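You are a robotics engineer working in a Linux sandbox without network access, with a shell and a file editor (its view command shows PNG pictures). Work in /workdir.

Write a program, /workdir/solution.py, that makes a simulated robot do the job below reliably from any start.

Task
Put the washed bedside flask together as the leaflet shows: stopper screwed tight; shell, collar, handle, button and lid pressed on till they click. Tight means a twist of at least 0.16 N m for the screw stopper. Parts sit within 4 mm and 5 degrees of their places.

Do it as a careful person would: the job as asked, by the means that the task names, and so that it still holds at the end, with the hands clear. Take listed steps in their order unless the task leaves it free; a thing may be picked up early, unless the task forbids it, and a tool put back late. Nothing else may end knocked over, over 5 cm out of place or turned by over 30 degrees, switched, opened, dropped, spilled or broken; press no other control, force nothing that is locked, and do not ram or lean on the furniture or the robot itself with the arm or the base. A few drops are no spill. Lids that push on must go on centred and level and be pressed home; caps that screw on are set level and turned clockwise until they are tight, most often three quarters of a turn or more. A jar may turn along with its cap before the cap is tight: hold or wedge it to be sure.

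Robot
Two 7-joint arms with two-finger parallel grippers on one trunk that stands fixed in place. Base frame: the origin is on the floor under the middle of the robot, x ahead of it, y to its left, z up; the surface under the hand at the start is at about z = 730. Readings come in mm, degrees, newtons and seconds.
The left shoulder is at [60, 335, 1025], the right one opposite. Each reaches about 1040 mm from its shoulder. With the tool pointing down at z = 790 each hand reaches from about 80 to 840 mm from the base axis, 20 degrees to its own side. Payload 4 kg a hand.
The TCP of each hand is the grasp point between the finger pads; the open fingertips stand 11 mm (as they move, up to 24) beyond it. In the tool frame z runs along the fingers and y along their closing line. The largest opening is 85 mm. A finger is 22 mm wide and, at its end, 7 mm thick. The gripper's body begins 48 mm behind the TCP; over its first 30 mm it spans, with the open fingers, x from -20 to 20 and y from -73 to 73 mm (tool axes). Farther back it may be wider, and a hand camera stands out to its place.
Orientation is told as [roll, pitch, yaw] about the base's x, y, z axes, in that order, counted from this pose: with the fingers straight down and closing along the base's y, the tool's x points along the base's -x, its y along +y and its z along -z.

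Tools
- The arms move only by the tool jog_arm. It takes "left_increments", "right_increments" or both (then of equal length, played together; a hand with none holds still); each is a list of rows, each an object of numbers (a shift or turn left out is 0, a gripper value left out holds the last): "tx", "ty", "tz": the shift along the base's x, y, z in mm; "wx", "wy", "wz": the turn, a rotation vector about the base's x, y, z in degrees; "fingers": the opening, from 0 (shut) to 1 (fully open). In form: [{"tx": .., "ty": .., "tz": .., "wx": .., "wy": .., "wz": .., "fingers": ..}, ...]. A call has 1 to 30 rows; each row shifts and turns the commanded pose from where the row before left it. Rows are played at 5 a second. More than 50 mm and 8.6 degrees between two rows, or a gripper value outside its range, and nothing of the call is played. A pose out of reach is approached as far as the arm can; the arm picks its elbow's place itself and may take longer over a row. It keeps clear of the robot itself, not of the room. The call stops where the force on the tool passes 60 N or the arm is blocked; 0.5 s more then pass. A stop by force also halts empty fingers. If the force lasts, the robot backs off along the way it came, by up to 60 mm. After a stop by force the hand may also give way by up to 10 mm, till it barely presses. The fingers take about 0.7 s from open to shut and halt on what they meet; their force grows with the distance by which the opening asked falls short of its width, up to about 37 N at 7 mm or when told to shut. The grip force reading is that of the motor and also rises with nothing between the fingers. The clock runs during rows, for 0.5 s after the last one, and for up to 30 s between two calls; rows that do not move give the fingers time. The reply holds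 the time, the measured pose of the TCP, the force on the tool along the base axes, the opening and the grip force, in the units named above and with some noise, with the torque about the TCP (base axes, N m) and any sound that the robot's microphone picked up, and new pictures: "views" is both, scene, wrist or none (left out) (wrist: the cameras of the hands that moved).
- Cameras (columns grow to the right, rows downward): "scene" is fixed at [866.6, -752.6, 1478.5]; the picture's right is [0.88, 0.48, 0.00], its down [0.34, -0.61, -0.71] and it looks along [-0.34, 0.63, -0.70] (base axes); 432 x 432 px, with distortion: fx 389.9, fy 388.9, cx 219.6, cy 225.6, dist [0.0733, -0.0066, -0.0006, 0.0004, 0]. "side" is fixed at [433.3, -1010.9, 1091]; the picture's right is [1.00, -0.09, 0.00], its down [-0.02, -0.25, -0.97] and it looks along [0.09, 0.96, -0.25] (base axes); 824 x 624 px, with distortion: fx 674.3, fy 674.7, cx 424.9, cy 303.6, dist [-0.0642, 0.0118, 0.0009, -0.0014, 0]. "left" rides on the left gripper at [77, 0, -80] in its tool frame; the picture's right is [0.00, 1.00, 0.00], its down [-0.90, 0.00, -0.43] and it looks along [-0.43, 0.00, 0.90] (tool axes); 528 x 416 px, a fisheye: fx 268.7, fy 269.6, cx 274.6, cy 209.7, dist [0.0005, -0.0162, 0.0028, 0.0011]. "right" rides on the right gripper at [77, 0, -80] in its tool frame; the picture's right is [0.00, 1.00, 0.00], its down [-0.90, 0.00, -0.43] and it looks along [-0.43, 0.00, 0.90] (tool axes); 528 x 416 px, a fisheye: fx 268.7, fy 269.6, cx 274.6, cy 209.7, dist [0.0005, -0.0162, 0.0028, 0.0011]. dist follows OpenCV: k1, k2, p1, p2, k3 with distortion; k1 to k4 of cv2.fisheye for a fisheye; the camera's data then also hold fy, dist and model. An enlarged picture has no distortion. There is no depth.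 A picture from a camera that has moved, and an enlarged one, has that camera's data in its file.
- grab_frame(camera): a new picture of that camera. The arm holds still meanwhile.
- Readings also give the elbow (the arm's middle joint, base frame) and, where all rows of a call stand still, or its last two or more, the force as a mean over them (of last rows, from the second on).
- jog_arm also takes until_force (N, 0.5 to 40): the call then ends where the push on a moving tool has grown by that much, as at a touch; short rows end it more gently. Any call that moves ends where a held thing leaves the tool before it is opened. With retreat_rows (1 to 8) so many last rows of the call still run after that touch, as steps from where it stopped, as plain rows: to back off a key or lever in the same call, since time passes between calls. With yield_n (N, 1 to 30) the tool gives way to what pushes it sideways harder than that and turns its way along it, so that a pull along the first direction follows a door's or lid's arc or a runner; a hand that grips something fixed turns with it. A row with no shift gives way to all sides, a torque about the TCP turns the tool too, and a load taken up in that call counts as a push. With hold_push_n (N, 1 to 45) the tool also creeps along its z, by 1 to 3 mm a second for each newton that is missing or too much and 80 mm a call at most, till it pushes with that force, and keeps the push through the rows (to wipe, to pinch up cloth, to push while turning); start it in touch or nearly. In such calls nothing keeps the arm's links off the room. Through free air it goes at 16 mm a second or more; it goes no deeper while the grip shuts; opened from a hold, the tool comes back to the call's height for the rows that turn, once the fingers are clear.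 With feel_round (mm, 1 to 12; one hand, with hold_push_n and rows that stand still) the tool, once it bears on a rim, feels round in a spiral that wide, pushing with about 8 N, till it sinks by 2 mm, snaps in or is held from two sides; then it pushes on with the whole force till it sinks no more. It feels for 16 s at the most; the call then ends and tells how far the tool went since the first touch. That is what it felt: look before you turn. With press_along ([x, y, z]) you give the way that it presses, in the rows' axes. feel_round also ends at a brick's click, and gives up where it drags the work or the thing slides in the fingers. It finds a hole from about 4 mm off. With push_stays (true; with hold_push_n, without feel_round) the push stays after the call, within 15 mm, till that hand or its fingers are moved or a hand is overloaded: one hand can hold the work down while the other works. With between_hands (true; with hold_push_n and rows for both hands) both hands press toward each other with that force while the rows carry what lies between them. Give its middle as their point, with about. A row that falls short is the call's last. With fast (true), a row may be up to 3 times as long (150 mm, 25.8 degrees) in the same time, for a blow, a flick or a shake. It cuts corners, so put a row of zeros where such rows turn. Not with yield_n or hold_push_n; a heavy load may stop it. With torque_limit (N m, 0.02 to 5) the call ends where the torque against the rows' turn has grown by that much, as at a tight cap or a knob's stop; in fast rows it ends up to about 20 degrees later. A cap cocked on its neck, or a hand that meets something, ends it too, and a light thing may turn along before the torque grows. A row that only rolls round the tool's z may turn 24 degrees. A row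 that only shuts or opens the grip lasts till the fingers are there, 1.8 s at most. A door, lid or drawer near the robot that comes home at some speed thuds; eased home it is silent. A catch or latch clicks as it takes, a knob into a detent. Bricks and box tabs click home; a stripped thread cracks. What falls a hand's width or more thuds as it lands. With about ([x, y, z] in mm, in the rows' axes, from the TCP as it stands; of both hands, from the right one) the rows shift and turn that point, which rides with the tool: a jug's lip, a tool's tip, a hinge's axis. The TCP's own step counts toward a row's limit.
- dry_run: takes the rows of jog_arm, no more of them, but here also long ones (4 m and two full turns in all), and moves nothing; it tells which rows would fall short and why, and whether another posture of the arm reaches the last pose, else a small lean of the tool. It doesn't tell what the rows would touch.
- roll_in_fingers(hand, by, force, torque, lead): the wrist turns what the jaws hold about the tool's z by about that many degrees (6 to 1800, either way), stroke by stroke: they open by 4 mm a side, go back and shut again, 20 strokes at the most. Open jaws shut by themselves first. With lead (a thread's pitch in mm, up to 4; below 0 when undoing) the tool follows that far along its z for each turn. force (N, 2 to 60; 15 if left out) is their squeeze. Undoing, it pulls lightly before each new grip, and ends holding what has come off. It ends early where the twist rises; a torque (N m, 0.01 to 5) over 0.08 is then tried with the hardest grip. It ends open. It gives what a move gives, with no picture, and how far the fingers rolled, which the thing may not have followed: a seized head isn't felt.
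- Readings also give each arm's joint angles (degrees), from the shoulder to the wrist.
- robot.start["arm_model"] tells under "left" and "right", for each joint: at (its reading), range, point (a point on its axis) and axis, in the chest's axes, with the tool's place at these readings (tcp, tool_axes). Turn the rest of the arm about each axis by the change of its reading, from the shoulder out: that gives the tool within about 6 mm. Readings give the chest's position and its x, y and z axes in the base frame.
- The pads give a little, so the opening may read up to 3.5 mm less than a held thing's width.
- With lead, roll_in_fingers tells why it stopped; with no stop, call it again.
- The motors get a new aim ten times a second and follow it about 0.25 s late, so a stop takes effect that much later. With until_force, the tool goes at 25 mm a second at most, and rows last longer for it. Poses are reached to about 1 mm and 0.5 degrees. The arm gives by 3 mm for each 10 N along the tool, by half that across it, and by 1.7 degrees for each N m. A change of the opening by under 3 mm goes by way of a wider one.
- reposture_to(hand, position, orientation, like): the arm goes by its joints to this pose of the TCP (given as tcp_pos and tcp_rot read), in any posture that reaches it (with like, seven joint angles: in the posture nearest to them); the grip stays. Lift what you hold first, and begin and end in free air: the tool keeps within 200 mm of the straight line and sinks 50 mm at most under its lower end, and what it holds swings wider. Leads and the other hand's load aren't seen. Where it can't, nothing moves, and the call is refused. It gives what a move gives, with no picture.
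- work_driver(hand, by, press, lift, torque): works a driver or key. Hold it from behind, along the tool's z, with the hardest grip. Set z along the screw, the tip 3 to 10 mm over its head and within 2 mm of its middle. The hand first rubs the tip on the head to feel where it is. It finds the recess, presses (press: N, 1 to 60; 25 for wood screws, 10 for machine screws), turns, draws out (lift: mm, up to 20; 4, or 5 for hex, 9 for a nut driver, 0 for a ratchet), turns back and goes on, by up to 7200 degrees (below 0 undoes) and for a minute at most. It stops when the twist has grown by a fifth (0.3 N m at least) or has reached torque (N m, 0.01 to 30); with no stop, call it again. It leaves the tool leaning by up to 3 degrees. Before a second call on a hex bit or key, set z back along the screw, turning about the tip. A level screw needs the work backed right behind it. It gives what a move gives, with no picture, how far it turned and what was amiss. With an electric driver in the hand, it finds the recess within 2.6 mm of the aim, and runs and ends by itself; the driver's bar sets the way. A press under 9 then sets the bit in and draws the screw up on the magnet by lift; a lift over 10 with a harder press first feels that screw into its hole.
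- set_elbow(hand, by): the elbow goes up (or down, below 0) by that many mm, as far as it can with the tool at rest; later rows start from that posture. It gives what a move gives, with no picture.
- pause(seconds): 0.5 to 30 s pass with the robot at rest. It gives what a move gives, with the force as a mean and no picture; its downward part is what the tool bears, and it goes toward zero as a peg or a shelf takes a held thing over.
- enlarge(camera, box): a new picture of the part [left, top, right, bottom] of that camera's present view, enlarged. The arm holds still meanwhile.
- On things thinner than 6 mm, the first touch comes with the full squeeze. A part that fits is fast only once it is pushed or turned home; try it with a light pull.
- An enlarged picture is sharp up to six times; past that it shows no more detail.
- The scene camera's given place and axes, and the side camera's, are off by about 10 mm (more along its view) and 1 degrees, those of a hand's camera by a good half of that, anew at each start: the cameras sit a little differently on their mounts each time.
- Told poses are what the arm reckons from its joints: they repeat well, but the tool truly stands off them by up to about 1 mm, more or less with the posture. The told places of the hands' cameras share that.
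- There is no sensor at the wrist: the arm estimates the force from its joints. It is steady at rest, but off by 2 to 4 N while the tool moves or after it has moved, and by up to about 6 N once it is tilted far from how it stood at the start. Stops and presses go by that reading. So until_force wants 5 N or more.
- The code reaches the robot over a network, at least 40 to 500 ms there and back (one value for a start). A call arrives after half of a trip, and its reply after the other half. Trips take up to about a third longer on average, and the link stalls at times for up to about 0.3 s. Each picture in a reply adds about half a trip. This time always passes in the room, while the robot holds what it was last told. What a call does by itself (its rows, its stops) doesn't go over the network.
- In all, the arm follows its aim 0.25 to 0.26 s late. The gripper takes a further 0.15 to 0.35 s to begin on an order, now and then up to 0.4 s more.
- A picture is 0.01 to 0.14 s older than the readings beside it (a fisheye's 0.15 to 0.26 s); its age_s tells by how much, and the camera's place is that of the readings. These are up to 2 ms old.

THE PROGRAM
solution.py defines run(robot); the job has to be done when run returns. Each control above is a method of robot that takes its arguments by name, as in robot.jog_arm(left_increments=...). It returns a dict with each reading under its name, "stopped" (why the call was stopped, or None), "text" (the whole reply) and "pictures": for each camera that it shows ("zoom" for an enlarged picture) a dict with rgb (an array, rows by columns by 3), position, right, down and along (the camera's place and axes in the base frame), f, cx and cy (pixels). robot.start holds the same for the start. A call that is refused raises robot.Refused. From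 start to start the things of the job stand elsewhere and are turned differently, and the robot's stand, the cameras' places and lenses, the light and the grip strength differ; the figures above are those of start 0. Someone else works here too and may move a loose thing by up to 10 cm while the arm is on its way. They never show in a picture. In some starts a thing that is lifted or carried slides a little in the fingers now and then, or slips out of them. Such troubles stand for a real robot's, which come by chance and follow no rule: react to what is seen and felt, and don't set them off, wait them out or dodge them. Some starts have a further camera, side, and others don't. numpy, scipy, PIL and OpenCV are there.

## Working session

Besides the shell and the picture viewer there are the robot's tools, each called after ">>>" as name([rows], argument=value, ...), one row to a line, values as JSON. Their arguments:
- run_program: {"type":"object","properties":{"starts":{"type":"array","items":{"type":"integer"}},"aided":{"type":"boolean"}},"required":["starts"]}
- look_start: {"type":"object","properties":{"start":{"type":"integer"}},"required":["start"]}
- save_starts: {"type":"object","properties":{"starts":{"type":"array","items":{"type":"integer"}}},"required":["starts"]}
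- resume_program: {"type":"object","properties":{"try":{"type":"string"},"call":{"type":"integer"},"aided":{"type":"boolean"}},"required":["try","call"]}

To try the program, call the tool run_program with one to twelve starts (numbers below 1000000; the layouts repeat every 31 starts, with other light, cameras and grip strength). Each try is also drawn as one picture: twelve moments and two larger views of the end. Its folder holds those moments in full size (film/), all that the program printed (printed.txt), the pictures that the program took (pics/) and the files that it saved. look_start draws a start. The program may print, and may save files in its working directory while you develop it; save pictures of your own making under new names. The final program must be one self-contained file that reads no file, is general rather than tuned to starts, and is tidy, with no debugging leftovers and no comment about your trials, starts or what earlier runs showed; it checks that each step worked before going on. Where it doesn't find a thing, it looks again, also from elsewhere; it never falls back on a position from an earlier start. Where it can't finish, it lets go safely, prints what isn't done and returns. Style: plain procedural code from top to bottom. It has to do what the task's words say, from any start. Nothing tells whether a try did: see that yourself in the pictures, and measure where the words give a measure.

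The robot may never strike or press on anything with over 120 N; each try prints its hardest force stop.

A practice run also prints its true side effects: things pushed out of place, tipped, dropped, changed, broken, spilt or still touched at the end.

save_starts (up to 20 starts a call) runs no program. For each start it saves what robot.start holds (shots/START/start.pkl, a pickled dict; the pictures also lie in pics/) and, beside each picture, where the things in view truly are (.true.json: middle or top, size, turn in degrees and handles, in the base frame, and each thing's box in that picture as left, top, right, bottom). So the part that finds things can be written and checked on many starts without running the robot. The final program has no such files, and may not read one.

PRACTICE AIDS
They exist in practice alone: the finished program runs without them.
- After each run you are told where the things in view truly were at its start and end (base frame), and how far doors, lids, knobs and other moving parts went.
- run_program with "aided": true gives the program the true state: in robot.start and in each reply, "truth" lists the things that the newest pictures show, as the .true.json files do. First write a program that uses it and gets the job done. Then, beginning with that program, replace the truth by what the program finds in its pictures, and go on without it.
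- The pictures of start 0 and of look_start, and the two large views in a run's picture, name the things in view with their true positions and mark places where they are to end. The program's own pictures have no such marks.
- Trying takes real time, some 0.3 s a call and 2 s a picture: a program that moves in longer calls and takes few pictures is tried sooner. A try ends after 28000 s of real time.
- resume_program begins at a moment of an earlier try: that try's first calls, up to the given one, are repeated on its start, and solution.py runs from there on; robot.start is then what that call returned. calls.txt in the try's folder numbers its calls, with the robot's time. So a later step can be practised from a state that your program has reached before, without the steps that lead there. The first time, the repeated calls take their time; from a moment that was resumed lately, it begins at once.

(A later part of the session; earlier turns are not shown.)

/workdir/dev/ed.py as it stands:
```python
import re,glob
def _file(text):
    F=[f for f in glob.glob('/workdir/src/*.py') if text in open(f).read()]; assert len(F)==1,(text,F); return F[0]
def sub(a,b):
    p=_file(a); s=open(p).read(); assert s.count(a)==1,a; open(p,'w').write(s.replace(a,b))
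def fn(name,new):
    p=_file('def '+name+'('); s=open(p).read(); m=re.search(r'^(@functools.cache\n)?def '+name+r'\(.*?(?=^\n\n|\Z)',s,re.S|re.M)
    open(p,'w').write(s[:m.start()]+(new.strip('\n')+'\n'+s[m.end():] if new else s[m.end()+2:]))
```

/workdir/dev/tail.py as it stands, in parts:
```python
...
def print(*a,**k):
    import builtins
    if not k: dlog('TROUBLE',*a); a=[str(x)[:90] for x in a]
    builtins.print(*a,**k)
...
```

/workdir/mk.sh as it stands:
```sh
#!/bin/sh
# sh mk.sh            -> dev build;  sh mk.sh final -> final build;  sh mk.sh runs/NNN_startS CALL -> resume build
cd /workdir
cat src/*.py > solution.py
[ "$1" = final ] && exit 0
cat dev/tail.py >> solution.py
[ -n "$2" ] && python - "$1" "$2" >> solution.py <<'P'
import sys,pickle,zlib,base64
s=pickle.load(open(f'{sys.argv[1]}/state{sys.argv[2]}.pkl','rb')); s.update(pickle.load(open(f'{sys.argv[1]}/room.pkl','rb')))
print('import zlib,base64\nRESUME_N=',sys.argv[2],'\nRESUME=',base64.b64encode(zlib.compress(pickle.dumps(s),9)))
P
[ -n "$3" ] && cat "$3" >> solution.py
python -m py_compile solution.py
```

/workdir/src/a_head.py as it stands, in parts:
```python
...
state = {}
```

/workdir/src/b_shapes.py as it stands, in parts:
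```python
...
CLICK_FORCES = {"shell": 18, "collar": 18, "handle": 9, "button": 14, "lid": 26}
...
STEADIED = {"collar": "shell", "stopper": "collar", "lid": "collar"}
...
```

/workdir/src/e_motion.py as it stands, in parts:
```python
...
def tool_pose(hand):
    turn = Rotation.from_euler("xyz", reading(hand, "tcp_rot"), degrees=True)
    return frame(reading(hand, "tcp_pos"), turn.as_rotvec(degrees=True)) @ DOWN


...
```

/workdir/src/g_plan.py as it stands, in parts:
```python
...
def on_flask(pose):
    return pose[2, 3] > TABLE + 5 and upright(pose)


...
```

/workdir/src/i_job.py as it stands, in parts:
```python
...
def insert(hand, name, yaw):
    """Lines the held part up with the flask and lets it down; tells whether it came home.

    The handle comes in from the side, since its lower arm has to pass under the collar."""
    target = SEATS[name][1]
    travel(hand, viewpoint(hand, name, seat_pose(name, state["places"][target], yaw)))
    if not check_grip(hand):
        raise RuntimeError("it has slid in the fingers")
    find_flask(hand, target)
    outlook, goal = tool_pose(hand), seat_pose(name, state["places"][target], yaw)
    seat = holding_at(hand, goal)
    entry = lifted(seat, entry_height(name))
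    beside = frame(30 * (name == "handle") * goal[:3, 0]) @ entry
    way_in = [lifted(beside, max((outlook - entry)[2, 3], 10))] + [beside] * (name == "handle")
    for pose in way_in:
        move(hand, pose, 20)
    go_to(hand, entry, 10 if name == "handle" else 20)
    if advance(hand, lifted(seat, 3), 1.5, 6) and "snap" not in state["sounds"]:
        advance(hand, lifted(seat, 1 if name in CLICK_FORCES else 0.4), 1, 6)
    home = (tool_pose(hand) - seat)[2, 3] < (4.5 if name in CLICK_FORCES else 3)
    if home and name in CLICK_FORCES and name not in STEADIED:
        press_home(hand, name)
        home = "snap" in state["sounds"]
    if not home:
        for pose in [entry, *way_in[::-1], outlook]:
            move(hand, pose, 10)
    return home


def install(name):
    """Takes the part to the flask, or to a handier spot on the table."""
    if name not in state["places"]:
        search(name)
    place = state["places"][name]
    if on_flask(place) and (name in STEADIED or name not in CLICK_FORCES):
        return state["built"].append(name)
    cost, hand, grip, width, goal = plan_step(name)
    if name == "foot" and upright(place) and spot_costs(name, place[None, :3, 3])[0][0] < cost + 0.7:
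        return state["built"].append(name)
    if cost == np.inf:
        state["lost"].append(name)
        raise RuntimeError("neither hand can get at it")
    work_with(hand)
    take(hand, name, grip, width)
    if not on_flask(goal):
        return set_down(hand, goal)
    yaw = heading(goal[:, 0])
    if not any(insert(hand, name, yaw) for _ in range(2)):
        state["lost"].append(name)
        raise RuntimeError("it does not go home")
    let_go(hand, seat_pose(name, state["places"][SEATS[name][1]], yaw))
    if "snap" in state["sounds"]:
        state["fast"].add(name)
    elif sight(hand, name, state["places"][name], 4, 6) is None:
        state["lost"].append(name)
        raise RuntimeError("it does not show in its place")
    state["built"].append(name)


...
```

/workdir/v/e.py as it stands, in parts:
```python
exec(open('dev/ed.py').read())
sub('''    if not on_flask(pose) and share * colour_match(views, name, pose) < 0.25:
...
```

>>> run_program(starts=[107,108,110,111,112,114,115,116,117,118])

```text
start 107: the program ran to its end; ended at 634 s after 316 calls; force stops 0; side effects: none; picture: runs/037_start107/film.png
truly, at the start (base frame, mm): flask foot middle [505.0, -50.0, 741.0], turned -90.0 degrees; rubber cushion middle [429.0, -44.0, 742.0], turned 89.0 degrees; glass liner middle [641.0, 95.0, 811.0], turned -10.0 degrees; cork spacer middle [531.0, 141.0, 740.0], turned 174.0 degrees; neck seal middle [423.0, 133.0, 737.0], turned -170.0 degrees; tea strainer middle [558.0, 60.0, 764.0], turned 128.0 degrees; steel shell middle [602.0, -187.0, 805.0], turned -42.0 degrees; spout collar middle [629.0, -43.0, 762.0], turned -93.0 degrees; flask handle middle [354.0, -40.0, 788.0], turned 162.0 degrees; screw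 stopper middle [342.0, 53.0, 747.0], turned 12.0 degrees; pour button middle [442.0, -213.0, 741.0], turned -7.0 degrees; steel lid middle [406.0, -304.0, 753.0], turned 16.0 degrees; shower gel bottle middle [410.0, -500.0, 794.0], turned -87.0 degrees; shampoo bottle middle [540.0, -505.0, 794.0], turned -85.0 degrees; leaflet middle [845.0, 18.0, 863.0], turned -97.0 degrees; conditioner bottle middle [415.0, -590.0, 794.0], turned -96.0 degrees
truly, at the end (base frame, mm): flask foot middle [505.0, -53.0, 741.0], turned -91.0 degrees; rubber cushion middle [504.0, -53.0, 754.0], turned 89.0 degrees; glass liner middle [505.0, -53.0, 847.0], turned -26.0 degrees; cork spacer middle [505.0, -53.0, 897.0], turned 158.0 degrees; neck seal middle [505.0, -53.0, 925.0], turned 174.0 degrees; tea strainer middle [504.0, -52.0, 922.0], turned 126.0 degrees; steel shell middle [505.0, -53.0, 817.0], turned -28.0 degrees; spout collar middle [503.0, -56.0, 914.0], turned -121.0 degrees; flask handle middle [472.0, -107.0, 865.0], turned -122.0 degrees; screw stopper middle [505.0, -53.0, 955.0], turned 177.0 degrees; pour button middle [505.0, -53.0, 973.0], turned 7.0 degrees; steel lid middle [505.0, -53.0, 970.0], turned 46.0 degrees; shower gel bottle middle [410.0, -500.0, 794.0], turned -87.0 degrees; shampoo bottle middle [540.0, -505.0, 794.0], turned -85.0 degrees; conditioner bottle middle [415.0, -590.0, 794.0], turned -96.0 degrees; drip dish middle [635.0, -565.0, 739.0], turned -88.0 degrees
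The flask is put together.

start 108: the program ran to its end; ended at 582 s after 188 calls; force stops 0; side effects: none; picture: runs/037_start108/film.png
truly, at the start (base frame, mm): flask foot middle [601.0, -170.0, 741.0], turned -147.0 degrees; rubber cushion middle [424.0, 174.0, 742.0], turned -118.0 degrees; glass liner middle [490.0, -100.0, 811.0], turned -14.0 degrees; cork spacer middle [374.0, 32.0, 740.0], turned 31.0 degrees; neck seal middle [537.0, 132.0, 737.0], turned 32.0 degrees; tea strainer middle [565.0, 53.0, 764.0], turned 147.0 degrees; steel shell middle [501.0, 234.0, 805.0], turned 142.0 degrees; spout collar middle [676.0, -13.0, 762.0], turned 132.0 degrees; flask handle middle [755.0, 46.0, 788.0], turned -89.0 degrees; screw stopper middle [478.0, 78.0, 747.0], turned -137.0 degrees; pour button middle [774.0, -166.0, 741.0], turned -107.0 degrees; steel lid middle [782.0, -348.0, 753.0], turned -56.0 degrees; leaflet middle [801.0, 236.0, 863.0], turned -37.0 degrees
truly, at the end (base frame, mm): flask foot middle [506.0, 193.0, 741.0], turned -68.0 degrees; rubber cushion middle [506.0, 193.0, 754.0], turned 5.0 degrees; glass liner middle [490.0, -100.0, 811.0], turned -14.0 degrees; cork spacer middle [374.0, 32.0, 740.0], turned 31.0 degrees; neck seal middle [537.0, 132.0, 737.0], turned 32.0 degrees; tea strainer middle [565.0, 53.0, 764.0], turned 147.0 degrees; steel shell middle [506.0, 193.0, 817.0], turned 143.0 degrees; spout collar middle [676.0, -13.0, 762.0], turned 132.0 degrees; flask handle middle [755.0, 46.0, 788.0], turned -89.0 degrees; screw stopper middle [478.0, 78.0, 747.0], turned -137.0 degrees; pour button middle [774.0, -166.0, 741.0], turned -107.0 degrees; steel lid middle [782.0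, -348.0, 753.0], turned -56.0 degrees; door lever middle [609.0, 695.0, 1021.0], turned to -0.0 degrees (shut 0.0, open 40.0); room light switch rocker middle [838.0, 414.0, 1243.0], turned to 7.0 degrees (shut -7.0, open 7.0)
truly, parts that move: room light switch rocker turns from -7 (shut) to 7 (open) degrees: 7 at the start, 7 to 7 on the way, 7 at the end; door lever turns from 0 (shut) to 40 (open) degrees: -0 at the start, -0 to -0 on the way, -0 at the end
shell: it has slid in the fingers
shell: stopped in row 10 (left hand): the held thing left the tool; the commanded pose is now the measured one
shell: the shell is nowhere to be seen
shell: the shell is nowhere to be seen
shell: the shell is nowhere to be seen
Not done: find the shell, install the shell, install the liner, install the spacer, install the seal, install the collar, fasten the collar, install the handle, install the strainer, install the stopper, fasten the stopper, install the button, install the lid, fasten the lid

start 110: the program ran to its end; ended at 708 s after 346 calls; force stops 0; side effects: none; picture: runs/037_start110/film.png
truly, at the start (base frame, mm): flask foot middle [713.0, -58.0, 741.0], turned -91.0 degrees; rubber cushion middle [553.0, -70.0, 742.0], turned -130.0 degrees; glass liner middle [655.0, 150.0, 811.0], turned 151.0 degrees; cork spacer middle [442.0, -7.0, 740.0], turned -88.0 degrees; neck seal middle [497.0, 123.0, 737.0], turned 67.0 degrees; tea strainer middle [837.0, -317.0, 764.0], turned -165.0 degrees; steel shell middle [597.0, 242.0, 805.0], turned 65.0 degrees; spout collar middle [865.0, -11.0, 762.0], turned 48.0 degrees; flask handle middle [592.0, 72.0, 788.0], turned -152.0 degrees; screw stopper middle [366.0, 47.0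, 747.0], turned 41.0 degrees; pour button middle [509.0, -130.0, 741.0], turned 94.0 degrees; steel lid middle [805.0, -185.0, 753.0], turned 27.0 degrees; leaflet middle [835.0, 289.0, 863.0], turned -52.0 degrees
truly, at the end (base frame, mm): flask foot middle [598.0, -160.0, 741.0], turned -86.0 degrees; rubber cushion middle [598.0, -160.0, 754.0], turned -147.0 degrees; glass liner middle [599.0, -160.0, 847.0], turned 120.0 degrees; cork spacer middle [599.0, -160.0, 897.0], turned -103.0 degrees; neck seal middle [599.0, -160.0, 925.0], turned 37.0 degrees; tea strainer middle [598.0, -160.0, 922.0], turned -150.0 degrees; steel shell middle [598.0, -160.0, 817.0], turned 34.0 degrees; spout collar middle [599.0, -164.0, 914.0], turned -76.0 degrees; flask handle middle [614.0, -222.0, 865.0], turned -77.0 degrees; screw stopper middle [598.0, -160.0, 955.0], turned -169.0 degrees; pour button middle [598.0, -160.0, 973.0], turned 94.0 degrees; steel lid middle [598.0, -160.0, 970.0], turned 41.0 degrees; door lever middle [644.0, 731.0, 1021.0], turned to -0.0 degrees (shut 0.0, open 40.0)
truly, parts that move: room light switch rocker turns from -7 (shut) to 7 (open) degrees: 7 at the start, 7 to 7 on the way, 7 at the end; door lever turns from 0 (shut) to 40 (open) degrees: -0 at the start, -0 to -0 on the way, -0 at the end
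cushion: it has slid in the fingers
The flask is put together.

start 111: the program ran to its end; ended at 623 s after 330 calls; force stops 0; side effects: none; picture: runs/037_start111/film.png
truly, at the start (base frame, mm): flask foot middle [561.0, -142.0, 741.0], turned 75.0 degrees; rubber cushion middle [314.0, -252.0, 742.0], turned -9.0 degrees; glass liner middle [502.0, 0.0, 811.0], turned -12.0 degrees; cork spacer middle [482.0, 123.0, 740.0], turned -5.0 degrees; neck seal middle [388.0, -56.0, 737.0], turned 68.0 degrees; tea strainer middle [356.0, 61.0, 764.0], turned 108.0 degrees; steel shell middle [670.0, 143.0, 805.0], turned 58.0 degrees; spout collar middle [511.0, -316.0, 762.0], turned 48.0 degrees; flask handle middle [335.0, -471.0, 788.0], turned 162.0 degrees; screw stopper middle [468.0, -172.0, 747.0], turned -14.0 degrees; pour button middle [278.0, -351.0, 741.0], turned -18.0 degrees; steel lid middle [370.0, -365.0, 753.0], turned 31.0 degrees; shampoo bottle middle [490.0, -555.0, 794.0], turned -85.0 degrees; leaflet middle [781.0, -174.0, 863.0], turned -84.0 degrees; shower gel bottle middle [360.0, -550.0, 794.0], turned -87.0 degrees; drip dish middle [585.0, -615.0, 739.0], turned -88.0 degrees
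truly, at the end (base frame, mm): flask foot middle [563.0, -142.0, 741.0], turned 74.0 degrees; rubber cushion middle [563.0, -142.0, 754.0], turned 20.0 degrees; glass liner middle [563.0, -142.0, 847.0], turned -27.0 degrees; cork spacer middle [563.0, -142.0, 897.0], turned -36.0 degrees; neck seal middle [563.0, -142.0, 925.0], turned 52.0 degrees; tea strainer middle [563.0, -142.0, 922.0], turned 77.0 degrees; steel shell middle [563.0, -142.0, 817.0], turned 28.0 degrees; spout collar middle [563.0, -146.0, 914.0], turned -76.0 degrees; flask handle middle [578.0, -203.0, 865.0], turned -76.0 degrees; screw stopper middle [563.0, -142.0, 955.0], turned -179.0 degrees; pour button middle [563.0, -142.0, 973.0], turned 12.0 degrees; steel lid middle [563.0, -142.0, 970.0], turned 62.0 degrees; shampoo bottle middle [490.0, -555.0, 794.0], turned -85.0 degrees; shower gel bottle middle [360.0, -550.0, 794.0], turned -87.0 degrees; conditioner bottle middle [365.0, -640.0, 794.0], turned -96.0 degrees; drip dish middle [585.0, -615.0, 739.0], turned -88.0 degrees
truly, parts that move: room light switch rocker turns from -7 (shut) to 7 (open) degrees: 7 at the start, 7 to 7 on the way, 7 at the end
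The flask is put together.

start 112: the program ran to its end; ended at 553 s after 293 calls; force stops 0; side effects: none; picture: runs/037_start112/film.png
truly, at the start (base frame, mm): flask foot middle [470.0, -9.0, 741.0], turned -94.0 degrees; rubber cushion middle [459.0, 249.0, 742.0], turned -129.0 degrees; glass liner middle [609.0, 53.0, 811.0], turned -146.0 degrees; cork spacer middle [316.0, 41.0, 740.0], turned -16.0 degrees; neck seal middle [324.0, 243.0, 737.0], turned -63.0 degrees; tea strainer middle [404.0, 168.0, 764.0], turned -20.0 degrees; steel shell middle [564.0, 184.0, 805.0], turned -42.0 degrees; spout collar middle [585.0, -158.0, 762.0], turned -177.0 degrees; flask handle middle [470.0, -313.0, 788.0], turned -159.0 degrees; screw stopper middle [465.0, -187.0, 747.0], turned 111.0 degrees; pour button middle [301.0, 172.0, 741.0], turned -20.0 degrees; steel lid middle [382.0, -173.0, 753.0], turned 171.0 degrees; shampoo bottle middle [490.0, -455.0, 794.0], turned -85.0 degrees; shower gel bottle middle [360.0, -450.0, 794.0], turned -87.0 degrees; leaflet middle [789.0, 28.0, 863.0], turned -83.0 degrees; conditioner bottle middle [365.0, -540.0, 794.0], turned -96.0 degrees
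truly, at the end (base frame, mm): flask foot middle [470.0, -9.0, 741.0], turned -95.0 degrees; rubber cushion middle [470.0, -9.0, 754.0], turned -160.0 degrees; glass liner middle [470.0, -9.0, 847.0], turned -162.0 degrees; cork spacer middle [470.0, -9.0, 897.0], turned -2.0 degrees; neck seal middle [470.0, -9.0, 925.0], turned -94.0 degrees; tea strainer middle [470.0, -9.0, 922.0], turned -35.0 degrees; steel shell middle [470.0, -10.0, 817.0], turned -73.0 degrees; spout collar middle [469.0, -13.0, 914.0], turned -106.0 degrees; flask handle middle [453.0, -70.0, 865.0], turned -106.0 degrees; screw stopper middle [470.0, -10.0, 955.0], turned -54.0 degrees; pour button middle [470.0, -10.0, 973.0], turned -50.0 degrees; steel lid middle [470.0, -10.0, 971.0], turned -174.0 degrees; shampoo bottle middle [490.0, -455.0, 794.0], turned -85.0 degrees; shower gel bottle middle [360.0, -450.0, 794.0], turned -87.0 degrees; conditioner bottle middle [365.0, -540.0, 794.0], turned -96.0 degrees; drip dish middle [585.0, -515.0, 739.0], turned -88.0 degrees
truly, parts that move: room light switch rocker turns from -7 (shut) to 7 (open) degrees: 7 at the start, 7 to 7 on the way, 7 at the end
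The flask is put together.

start 114: the program ran to its end; ended at 781 s after 345 calls; force stops 0; side effects: none; picture: runs/037_start114/film.png
truly, at the start (base frame, mm): flask foot middle [541.0, -61.0, 741.0], turned 99.0 degrees; rubber cushion middle [662.0, -286.0, 742.0], turned -67.0 degrees; glass liner middle [599.0, 88.0, 811.0], turned -118.0 degrees; cork spacer middle [676.0, 26.0, 740.0], turned -152.0 degrees; neck seal middle [385.0, -49.0, 737.0], turned 19.0 degrees; tea strainer middle [492.0, 83.0, 764.0], turned -61.0 degrees; steel shell middle [473.0, 194.0, 805.0], turned 75.0 degrees; spout collar middle [818.0, -57.0, 762.0], turned 138.0 degrees; flask handle middle [673.0, -92.0, 788.0], turned 47.0 degrees; screw stopper middle [587.0, -216.0, 747.0], turned -32.0 degrees; pour button middle [672.0, -166.0, 741.0], turned -34.0 degrees; steel lid middle [748.0, -250.0, 753.0], turned 112.0 degrees; leaflet middle [806.0, 227.0, 863.0], turned -50.0 degrees; shower gel bottle middle [856.0, -417.0, 794.0], turned -42.0 degrees; shampoo bottle middle [951.0, -329.0, 794.0], turned -40.0 degrees
truly, at the end (base frame, mm): flask foot middle [541.0, -60.0, 741.0], turned 98.0 degrees; rubber cushion middle [542.0, -60.0, 754.0], turned -37.0 degrees; glass liner middle [541.0, -59.0, 847.0], turned -164.0 degrees; cork spacer middle [541.0, -60.0, 897.0], turned -167.0 degrees; neck seal middle [541.0, -60.0, 925.0], turned 34.0 degrees; tea strainer middle [541.0, -59.0, 922.0], turned -76.0 degrees; steel shell middle [541.0, -60.0, 817.0], turned 60.0 degrees; spout collar middle [540.0, -64.0, 914.0], turned -105.0 degrees; flask handle middle [525.0, -121.0, 865.0], turned -105.0 degrees; screw stopper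 middle [541.0, -60.0, 955.0], turned 162.0 degrees; pour button middle [541.0, -60.0, 973.0], turned -19.0 degrees; steel lid middle [541.0, -60.0, 970.0], turned 141.0 degrees; door lever middle [609.0, 695.0, 1021.0], turned to -0.0 degrees (shut 0.0, open 40.0); room light switch rocker middle [838.0, 414.0, 1243.0], turned to 7.0 degrees (shut -7.0, open 7.0)
truly, parts that move: room light switch rocker turns from -7 (shut) to 7 (open) degrees: 7 at the start, 7 to 7 on the way, 7 at the end; door lever turns from 0 (shut) to 40 (open) degrees: -0 at the start, -0 to -0 on the way, -0 at the end
collar: it is not where it was
The flask is put together.

start 115: the program ran to its end; ended at 820 s after 382 calls; force stops 0; side effects: none; picture: runs/037_start115/film.png
truly, at the start (base frame, mm): flask foot middle [615.0, 97.0, 741.0], turned 128.0 degrees; rubber cushion middle [612.0, -98.0, 742.0], turned 51.0 degrees; glass liner middle [716.0, -153.0, 811.0], turned -62.0 degrees; cork spacer middle [467.0, -9.0, 740.0], turned -29.0 degrees; neck seal middle [674.0, -21.0, 737.0], turned 85.0 degrees; tea strainer middle [633.0, -206.0, 764.0], turned 13.0 degrees; steel shell middle [492.0, 125.0, 805.0], turned -138.0 degrees; spout collar middle [897.0, -136.0, 762.0], turned 46.0 degrees; flask handle middle [746.0, -231.0, 788.0], turned -129.0 degrees; screw stopper middle [515.0, -159.0, 747.0], turned -47.0 degrees; pour button middle [557.0, -232.0, 741.0], turned 118.0 degrees; steel lid middle [655.0, -344.0, 753.0], turned -121.0 degrees; leaflet middle [791.0, 189.0, 863.0], turned -49.0 degrees; door lever middle [609.0, 625.0, 1021.0], turned to -0.0 degrees (shut 0.0, open 40.0); room light switch rocker middle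 [838.0, 343.0, 1243.0], turned to 7.0 degrees (shut -7.0, open 7.0)
truly, at the end (base frame, mm): flask foot middle [613.0, 100.0, 741.0], turned 128.0 degrees; rubber cushion middle [613.0, 101.0, 754.0], turned 111.0 degrees; glass liner middle [613.0, 101.0, 847.0], turned -62.0 degrees; cork spacer middle [613.0, 101.0, 897.0], turned -15.0 degrees; neck seal middle [613.0, 101.0, 925.0], turned 85.0 degrees; tea strainer middle [613.0, 101.0, 922.0], turned 72.0 degrees; steel shell middle [613.0, 100.0, 817.0], turned -138.0 degrees; spout collar middle [610.0, 102.0, 914.0], turned 150.0 degrees; flask handle middle [558.0, 132.0, 865.0], turned 150.0 degrees; screw stopper middle [613.0, 100.0, 955.0], turned 162.0 degrees; pour button middle [613.0, 100.0, 973.0], turned 178.0 degrees; steel lid middle [613.0, 100.0, 970.0], turned -61.0 degrees; door lever middle [609.0, 625.0, 1021.0], turned to -0.0 degrees (shut 0.0, open 40.0); door middle [404.0, 829.0, 999.0], turned to 0.0 degrees (shut 0.0, open 100.0); room light switch rocker middle [838.0, 343.0, 1243.0], turned to 7.0 degrees (shut -7.0, open 7.0)
truly, parts that move: door lever turns from 0 (shut) to 40 (open) degrees: -0 at the start, -0 to -0 on the way, -0 at the end; room light switch rocker turns from -7 (shut) to 7 (open) degrees: 7 at the start, 7 to 7 on the way, 7 at the end; door turns from 0 (shut) to 100 (open) degrees: 0 at the start, 0 to 0 on the way, 0 at the end
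The flask is put together.

start 116: the program ran to its end; ended at 806 s after 410 calls; force stops 0; side effects: none; picture: runs/037_start116/film.png
truly, at the start (base frame, mm): flask foot middle [558.0, -53.0, 741.0], turned 143.0 degrees; rubber cushion middle [620.0, -203.0, 742.0], turned 157.0 degrees; glass liner middle [721.0, 56.0, 811.0], turned 110.0 degrees; cork spacer middle [458.0, 25.0, 740.0], turned -48.0 degrees; neck seal middle [409.0, 159.0, 737.0], turned 25.0 degrees; tea strainer middle [608.0, -286.0, 764.0], turned -54.0 degrees; steel shell middle [538.0, 153.0, 805.0], turned 134.0 degrees; spout collar middle [834.0, -159.0, 762.0], turned 49.0 degrees; flask handle middle [749.0, -92.0, 788.0], turned -144.0 degrees; screw stopper middle [514.0, -173.0, 747.0], turned 67.0 degrees; pour button middle [434.0, -59.0, 741.0], turned 141.0 degrees; steel lid middle [786.0, -279.0, 753.0], turned -108.0 degrees; leaflet middle [850.0, 183.0, 863.0], turned -38.0 degrees; room light switch rocker middle [838.0, 414.0, 1243.0], turned to 7.0 degrees (shut -7.0, open 7.0)
truly, at the end (base frame, mm): flask foot middle [557.0, -53.0, 741.0], turned 143.0 degrees; rubber cushion middle [558.0, -53.0, 754.0], turned 172.0 degrees; glass liner middle [557.0, -53.0, 847.0], turned 95.0 degrees; cork spacer middle [558.0, -53.0, 897.0], turned -48.0 degrees; neck seal middle [557.0, -52.0, 925.0], turned -1.0 degrees; tea strainer middle [558.0, -53.0, 922.0], turned 116.0 degrees; steel shell middle [557.0, -53.0, 817.0], turned 119.0 degrees; spout collar middle [556.0, -49.0, 914.0], turned 120.0 degrees; flask handle middle [526.0, 2.0, 865.0], turned 120.0 degrees; screw stopper middle [557.0, -53.0, 955.0], turned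 -98.0 degrees; pour button middle [557.0, -53.0, 973.0], turned 141.0 degrees; steel lid middle [557.0, -53.0, 970.0], turned -78.0 degrees; door lever middle [609.0, 695.0, 1021.0], turned to -0.0 degrees (shut 0.0, open 40.0); room light switch rocker middle [838.0, 414.0, 1243.0], turned to 7.0 degrees (shut -7.0, open 7.0)
truly, parts that move: room light switch rocker turns from -7 (shut) to 7 (open) degrees: 7 at the start, 7 to 7 on the way, 7 at the end; door lever turns from 0 (shut) to 40 (open) degrees: -0 at the start, -0 to -0 on the way, -0 at the end
seal: stopped in row 13 (right hand): the held thing left the tool; the commanded pose is now the measured one
strainer: stopped in row 9 (right hand): the held thing left the tool; the commanded pose is now the measured one
The flask is put together.

start 117: the program ran to its end; ended at 680 s after 337 calls; force stops 0; side effects: none; picture: runs/037_start117/film.png
truly, at the start (base frame, mm): flask foot middle [296.0, 62.0, 741.0], turned 166.0 degrees; rubber cushion middle [343.0, -217.0, 742.0], turned 125.0 degrees; glass liner middle [416.0, 94.0, 811.0], turned -37.0 degrees; cork spacer middle [468.0, 226.0, 740.0], turned -94.0 degrees; neck seal middle [388.0, 296.0, 737.0], turned -108.0 degrees; tea strainer middle [393.0, -323.0, 764.0], turned 139.0 degrees; steel shell middle [525.0, 82.0, 805.0], turned 174.0 degrees; spout collar middle [496.0, -77.0, 762.0], turned -66.0 degrees; flask handle middle [310.0, -92.0, 788.0], turned 69.0 degrees; screw stopper middle [436.0, -190.0, 747.0], turned -160.0 degrees; pour button middle [362.0, -43.0, 741.0], turned -129.0 degrees; steel lid middle [527.0, -203.0, 753.0], turned -123.0 degrees; leaflet middle [744.0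, 65.0, 863.0], turned -91.0 degrees; shampoo bottle middle [490.0, -455.0, 794.0], turned -85.0 degrees; shower gel bottle middle [360.0, -450.0, 794.0], turned -87.0 degrees
truly, at the end (base frame, mm): flask foot middle [400.0, -108.0, 741.0], turned 180.0 degrees; rubber cushion middle [401.0, -108.0, 754.0], turned 19.0 degrees; glass liner middle [399.0, -108.0, 847.0], turned -53.0 degrees; cork spacer middle [400.0, -108.0, 897.0], turned -140.0 degrees; neck seal middle [400.0, -108.0, 925.0], turned -153.0 degrees; tea strainer middle [400.0, -109.0, 922.0], turned 176.0 degrees; steel shell middle [400.0, -108.0, 817.0], turned 146.0 degrees; spout collar middle [397.0, -110.0, 914.0], turned -150.0 degrees; flask handle middle [346.0, -140.0, 865.0], turned -149.0 degrees; screw stopper middle [400.0, -108.0, 955.0], turned 34.0 degrees; pour button middle [400.0, -108.0, 973.0], turned -114.0 degrees; steel lid middle [400.0, -108.0, 971.0], turned -108.0 degrees; shampoo bottle middle [490.0, -455.0, 794.0], turned -85.0 degrees; shower gel bottle middle [360.0, -450.0, 794.0], turned -87.0 degrees; conditioner bottle middle [365.0, -540.0, 794.0], turned -96.0 degrees; drip dish middle [585.0, -515.0, 739.0], turned -88.0 degrees
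truly, parts that move: room light switch rocker turns from -7 (shut) to 7 (open) degrees: 7 at the start, 7 to 7 on the way, 7 at the end
shell: it has slid in the fingers
lid: it has slid in the fingers
The flask is put together.

start 118: the program ran to its end; ended at 683 s after 365 calls; force stops 0; side effects: none; picture: runs/037_start118/film.png
truly, at the start (base frame, mm): flask foot middle [583.0, -303.0, 741.0], turned 11.0 degrees; rubber cushion middle [407.0, 181.0, 742.0], turned 129.0 degrees; glass liner middle [557.0, 219.0, 811.0], turned -139.0 degrees; cork spacer middle [382.0, 271.0, 740.0], turned 26.0 degrees; neck seal middle [628.0, 50.0, 737.0], turned -57.0 degrees; tea strainer middle [642.0, -109.0, 764.0], turned -176.0 degrees; steel shell middle [648.0, 331.0, 805.0], turned 78.0 degrees; spout collar middle [541.0, -52.0, 762.0], turned 158.0 degrees; flask handle middle [463.0, -188.0, 788.0], turned -172.0 degrees; screw stopper middle [505.0, 90.0, 747.0], turned -114.0 degrees; pour button middle [436.0, -336.0, 741.0], turned 70.0 degrees; steel lid middle [379.0, -27.0, 753.0], turned -41.0 degrees; shampoo bottle middle [540.0, -405.0, 794.0], turned -85.0 degrees; shower gel bottle middle [410.0, -400.0, 794.0], turned -87.0 degrees; conditioner bottle middle [415.0, -490.0, 794.0], turned -96.0 degrees; drip dish middle [635.0, -465.0, 739.0], turned -88.0 degrees
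truly, at the end (base frame, mm): flask foot middle [401.0, 81.0, 741.0], turned 41.0 degrees; rubber cushion middle [402.0, 80.0, 754.0], turned 128.0 degrees; glass liner middle [402.0, 80.0, 847.0], turned -170.0 degrees; cork spacer middle [402.0, 80.0, 897.0], turned -5.0 degrees; neck seal middle [402.0, 80.0, 925.0], turned -72.0 degrees; tea strainer middle [401.0, 80.0, 922.0], turned -146.0 degrees; steel shell middle [401.0, 81.0, 817.0], turned 47.0 degrees; spout collar middle [400.0, 84.0, 914.0], turned 103.0 degrees; flask handle middle [387.0, 142.0, 865.0], turned 103.0 degrees; screw stopper middle [401.0, 81.0, 955.0], turned 65.0 degrees; pour button middle [401.0, 81.0, 973.0], turned 115.0 degrees; steel lid middle [401.0, 81.0, 970.0], turned -25.0 degrees; conditioner bottle middle [415.0, -490.0, 794.0], turned -96.0 degrees; shower gel bottle middle [410.0, -400.0, 794.0], turned -87.0 degrees; shampoo bottle middle [540.0, -405.0, 794.0], turned -85.0 degrees; drip dish middle [635.0, -465.0, 739.0], turned -88.0 degrees
The flask is put together.
```

```bash
cd /workdir && cp -r src src_037 && cp solution.py solution_037.py; sed -n 26,110p runs/037_start108/calls.txt | awk '{printf "%s:%s:%s  ", $1,int($2),substr($4,1,3)}'; ls runs/037_start108/pics/*.png | xargs -n1 basename | sort -n | sed -n 15,45p | tr '\n' ' '
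```

```text
26:88:enl  27:90:jog  28:92:jog  29:94:jog  30:94:enl  31:103:jog  32:103:enl  33:104:enl  34:106:jog  35:108:jog  36:111:jog  37:112:jog  38:114:jog  39:116:jog  40:116:enl  41:121:jog  42:125:jog  43:125:enl  44:127:jog  45:129:jog  46:131:jog  47:132:enl  48:142:jog  49:142:enl  50:143:enl  51:145:jog  52:148:jog  53:153:jog  54:154:jog  55:156:jog  56:160:jog  57:162:jog  58:164:jog  59:164:enl  60:172:jog  61:172:enl  62:174:jog  63:176:jog  64:178:jog  65:180:jog  66:182:jog  67:185:jog  68:185:enl  69:187:jog  70:190:jog  71:192:jog  72:192:enl  73:200:jog  74:202:jog  75:203:enl  76:207:jog  77:207:enl  78:212:jog  79:212:enl  80:216:jog  81:216:gra  82:220:jog  83:221:gra  84:225:jog  85:225:gra  86:243:jog  87:243:enl  88:248:jog  89:248:enl  90:252:jog  91:253:enl  92:257:jog  93:257:enl  94:262:jog  95:262:enl  96:266:jog  97:267:enl  98:272:jog  99:272:gra  100:277:jog  101:277:gra  102:282:jog  103:282:gra  104:286:jog  105:286:gra  106:290:jog  107:291:gra  108:295:jog  109:302:jog  110:304:set  034_zoom.png 039_zoom.png 042_zoom.png 043_zoom.png 051_zoom.png 055_zoom.png 060_zoom.png 063_zoom.png 064_zoom.png 075_zoom.png 078_zoom.png 086_zoom.png 091_zoom.png 095_zoom.png 097_zoom.png 099_zoom.png 102_left.png 104_left.png 106_left.png 109_zoom.png 111_zoom.png 113_zoom.png 116_zoom.png 118_zoom.png 120_zoom.png 123_left.png 125_left.png 127_left.png 129_left.png 132_left.png 136_right.png 
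```

View /workdir/runs/037_start108/film.png

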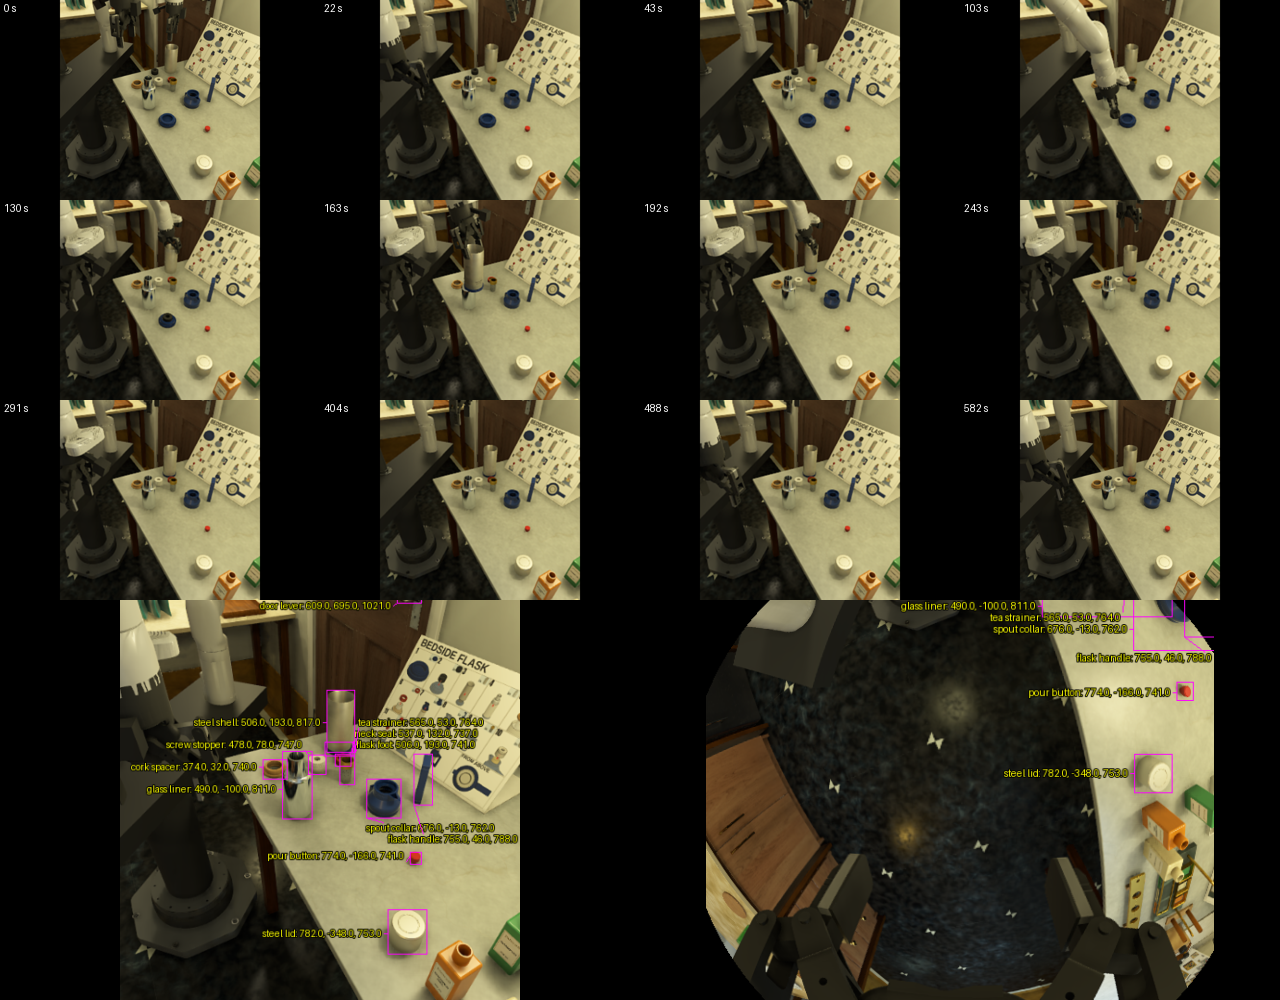

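```bash
cd /workdir && cat > solution.py <<'E'
def run(robot):
    s = robot.start
    print([l[:150] for l in s["text"].splitlines() if l.startswith(("heard", "stopped"))], s["left_tcp_pos"], s["left_tcp_rot"], s["left_contact_force"])
    for t in s.get("truth") or []:
        if any(k in str(t)[:60] for k in ("shell", "foot")): print(str(t)[:260])
E
```

```text
(no output)
```

>>> resume_program(try="037_start108", call=53)

```text
start 108: the program ran to its end; ended at 153 s after 0 calls; force stops 0; side effects: vac shell is still touched; picture: runs/038_start108/film.png
truly, at the start (base frame, mm): flask foot middle [601.0, -170.0, 741.0], turned -147.0 degrees; rubber cushion middle [424.0, 174.0, 742.0], turned -118.0 degrees; glass liner middle [490.0, -100.0, 811.0], turned -14.0 degrees; cork spacer middle [374.0, 32.0, 740.0], turned 31.0 degrees; neck seal middle [537.0, 132.0, 737.0], turned 32.0 degrees; tea strainer middle [565.0, 53.0, 764.0], turned 147.0 degrees; steel shell middle [501.0, 234.0, 805.0], turned 142.0 degrees; spout collar middle [676.0, -13.0, 762.0], turned 132.0 degrees; flask handle middle [755.0, 46.0, 788.0], turned -89.0 degrees; screw stopper middle [478.0, 78.0, 747.0], turned -137.0 degrees; pour button middle [774.0, -166.0, 741.0], turned -107.0 degrees; steel lid middle [782.0, -348.0, 753.0], turned -56.0 degrees; leaflet middle [801.0, 236.0, 863.0], turned -37.0 degrees
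truly, at the end (base frame, mm): flask foot middle [602.0, -171.0, 741.0], turned -147.0 degrees; rubber cushion middle [602.0, -171.0, 754.0], turned -73.0 degrees; glass liner middle [490.0, -100.0, 811.0], turned -14.0 degrees; cork spacer middle [374.0, 32.0, 740.0], turned 31.0 degrees; neck seal middle [537.0, 132.0, 737.0], turned 32.0 degrees; tea strainer middle [565.0, 53.0, 764.0], turned 147.0 degrees; steel shell middle [602.0, -171.0, 818.0], turned 64.0 degrees; spout collar middle [676.0, -13.0, 762.0], turned 132.0 degrees; flask handle middle [755.0, 46.0, 788.0], turned -89.0 degrees; screw stopper middle [478.0, 78.0, 747.0], turned -137.0 degrees; pour button middle [774.0, -166.0, 741.0], turned -107.0 degrees; steel lid middle [782.0, -348.0, 753.0], turned -56.0 degrees; shower gel bottle middle [856.0, -417.0, 794.0], turned -42.0 degrees; shampoo bottle middle [951.0, -329.0, 794.0], turned -40.0 degrees
truly, parts that move: room light switch rocker turns from -7 (shut) to 7 (open) degrees: 7 at the start, 7 to 7 on the way, 7 at the end; door lever turns from 0 (shut) to 40 (open) degrees: -0 at the start, -0 to -0 on the way, -0 at the end
[] [601.6, -170.7, 887.2] [-0.1, 20.0, 165.2] [0.8, -0.9, 4.5]
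```

>>> resume_program(try="037_start108", call=54)

```text
start 108: the program ran to its end; ended at 155 s after 0 calls; force stops 0; side effects: vac shell is still touched; picture: runs/039_start108/film.png
truly, at the start (base frame, mm): flask foot middle [601.0, -170.0, 741.0], turned -147.0 degrees; rubber cushion middle [424.0, 174.0, 742.0], turned -118.0 degrees; glass liner middle [490.0, -100.0, 811.0], turned -14.0 degrees; cork spacer middle [374.0, 32.0, 740.0], turned 31.0 degrees; neck seal middle [537.0, 132.0, 737.0], turned 32.0 degrees; tea strainer middle [565.0, 53.0, 764.0], turned 147.0 degrees; steel shell middle [501.0, 234.0, 805.0], turned 142.0 degrees; spout collar middle [676.0, -13.0, 762.0], turned 132.0 degrees; flask handle middle [755.0, 46.0, 788.0], turned -89.0 degrees; screw stopper middle [478.0, 78.0, 747.0], turned -137.0 degrees; pour button middle [774.0, -166.0, 741.0], turned -107.0 degrees; steel lid middle [782.0, -348.0, 753.0], turned -56.0 degrees; leaflet middle [801.0, 236.0, 863.0], turned -37.0 degrees
truly, at the end (base frame, mm): flask foot middle [602.0, -171.0, 741.0], turned -147.0 degrees; rubber cushion middle [603.0, -171.0, 754.0], turned -73.0 degrees; glass liner middle [490.0, -100.0, 811.0], turned -14.0 degrees; cork spacer middle [374.0, 32.0, 740.0], turned 31.0 degrees; neck seal middle [537.0, 132.0, 737.0], turned 32.0 degrees; tea strainer middle [565.0, 53.0, 764.0], turned 147.0 degrees; steel shell middle [602.0, -171.0, 817.0], turned 64.0 degrees; spout collar middle [676.0, -13.0, 762.0], turned 132.0 degrees; flask handle middle [755.0, 46.0, 788.0], turned -89.0 degrees; screw stopper middle [478.0, 78.0, 747.0], turned -137.0 degrees; pour button middle [774.0,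 -166.0, 741.0], turned -107.0 degrees; steel lid middle [782.0, -348.0, 753.0], turned -56.0 degrees; shower gel bottle middle [856.0, -417.0, 794.0], turned -42.0 degrees; shampoo bottle middle [951.0, -329.0, 794.0], turned -40.0 degrees
['heard: snap'] [601.7, -170.4, 886.3] [0.0, 20.2, 165.2] [0.4, -1.1, 7.7]
```

```bash
cd /workdir && export OPENBLAS_NUM_THREADS=1 && cat > /tmp/e7.py <<'E'
exec(open('dev/ed.py').read())
sub('''    home = (tool_pose(hand) - seat)[2, 3] < (4.5 if name in CLICK_FORCES else 3)
''','''    short = (tool_pose(hand) - seat)[2, 3]
    home = (short < 4.5 or "snap" in state["sounds"]) if name in CLICK_FORCES else short < 3
''')
sub('''    if on_flask(place) and (name in STEADIED or name not in CLICK_FORCES):
''','''    if on_flask(place) and name in CLICK_FORCES and "snap" in state["sounds"]:
        state["fast"].add(name)
    if on_flask(place) and (name in STEADIED or name in state["fast"] or name not in CLICK_FORCES):
''')
E
python /tmp/e7.py; sh mk.sh
```

```text
(no output)
```

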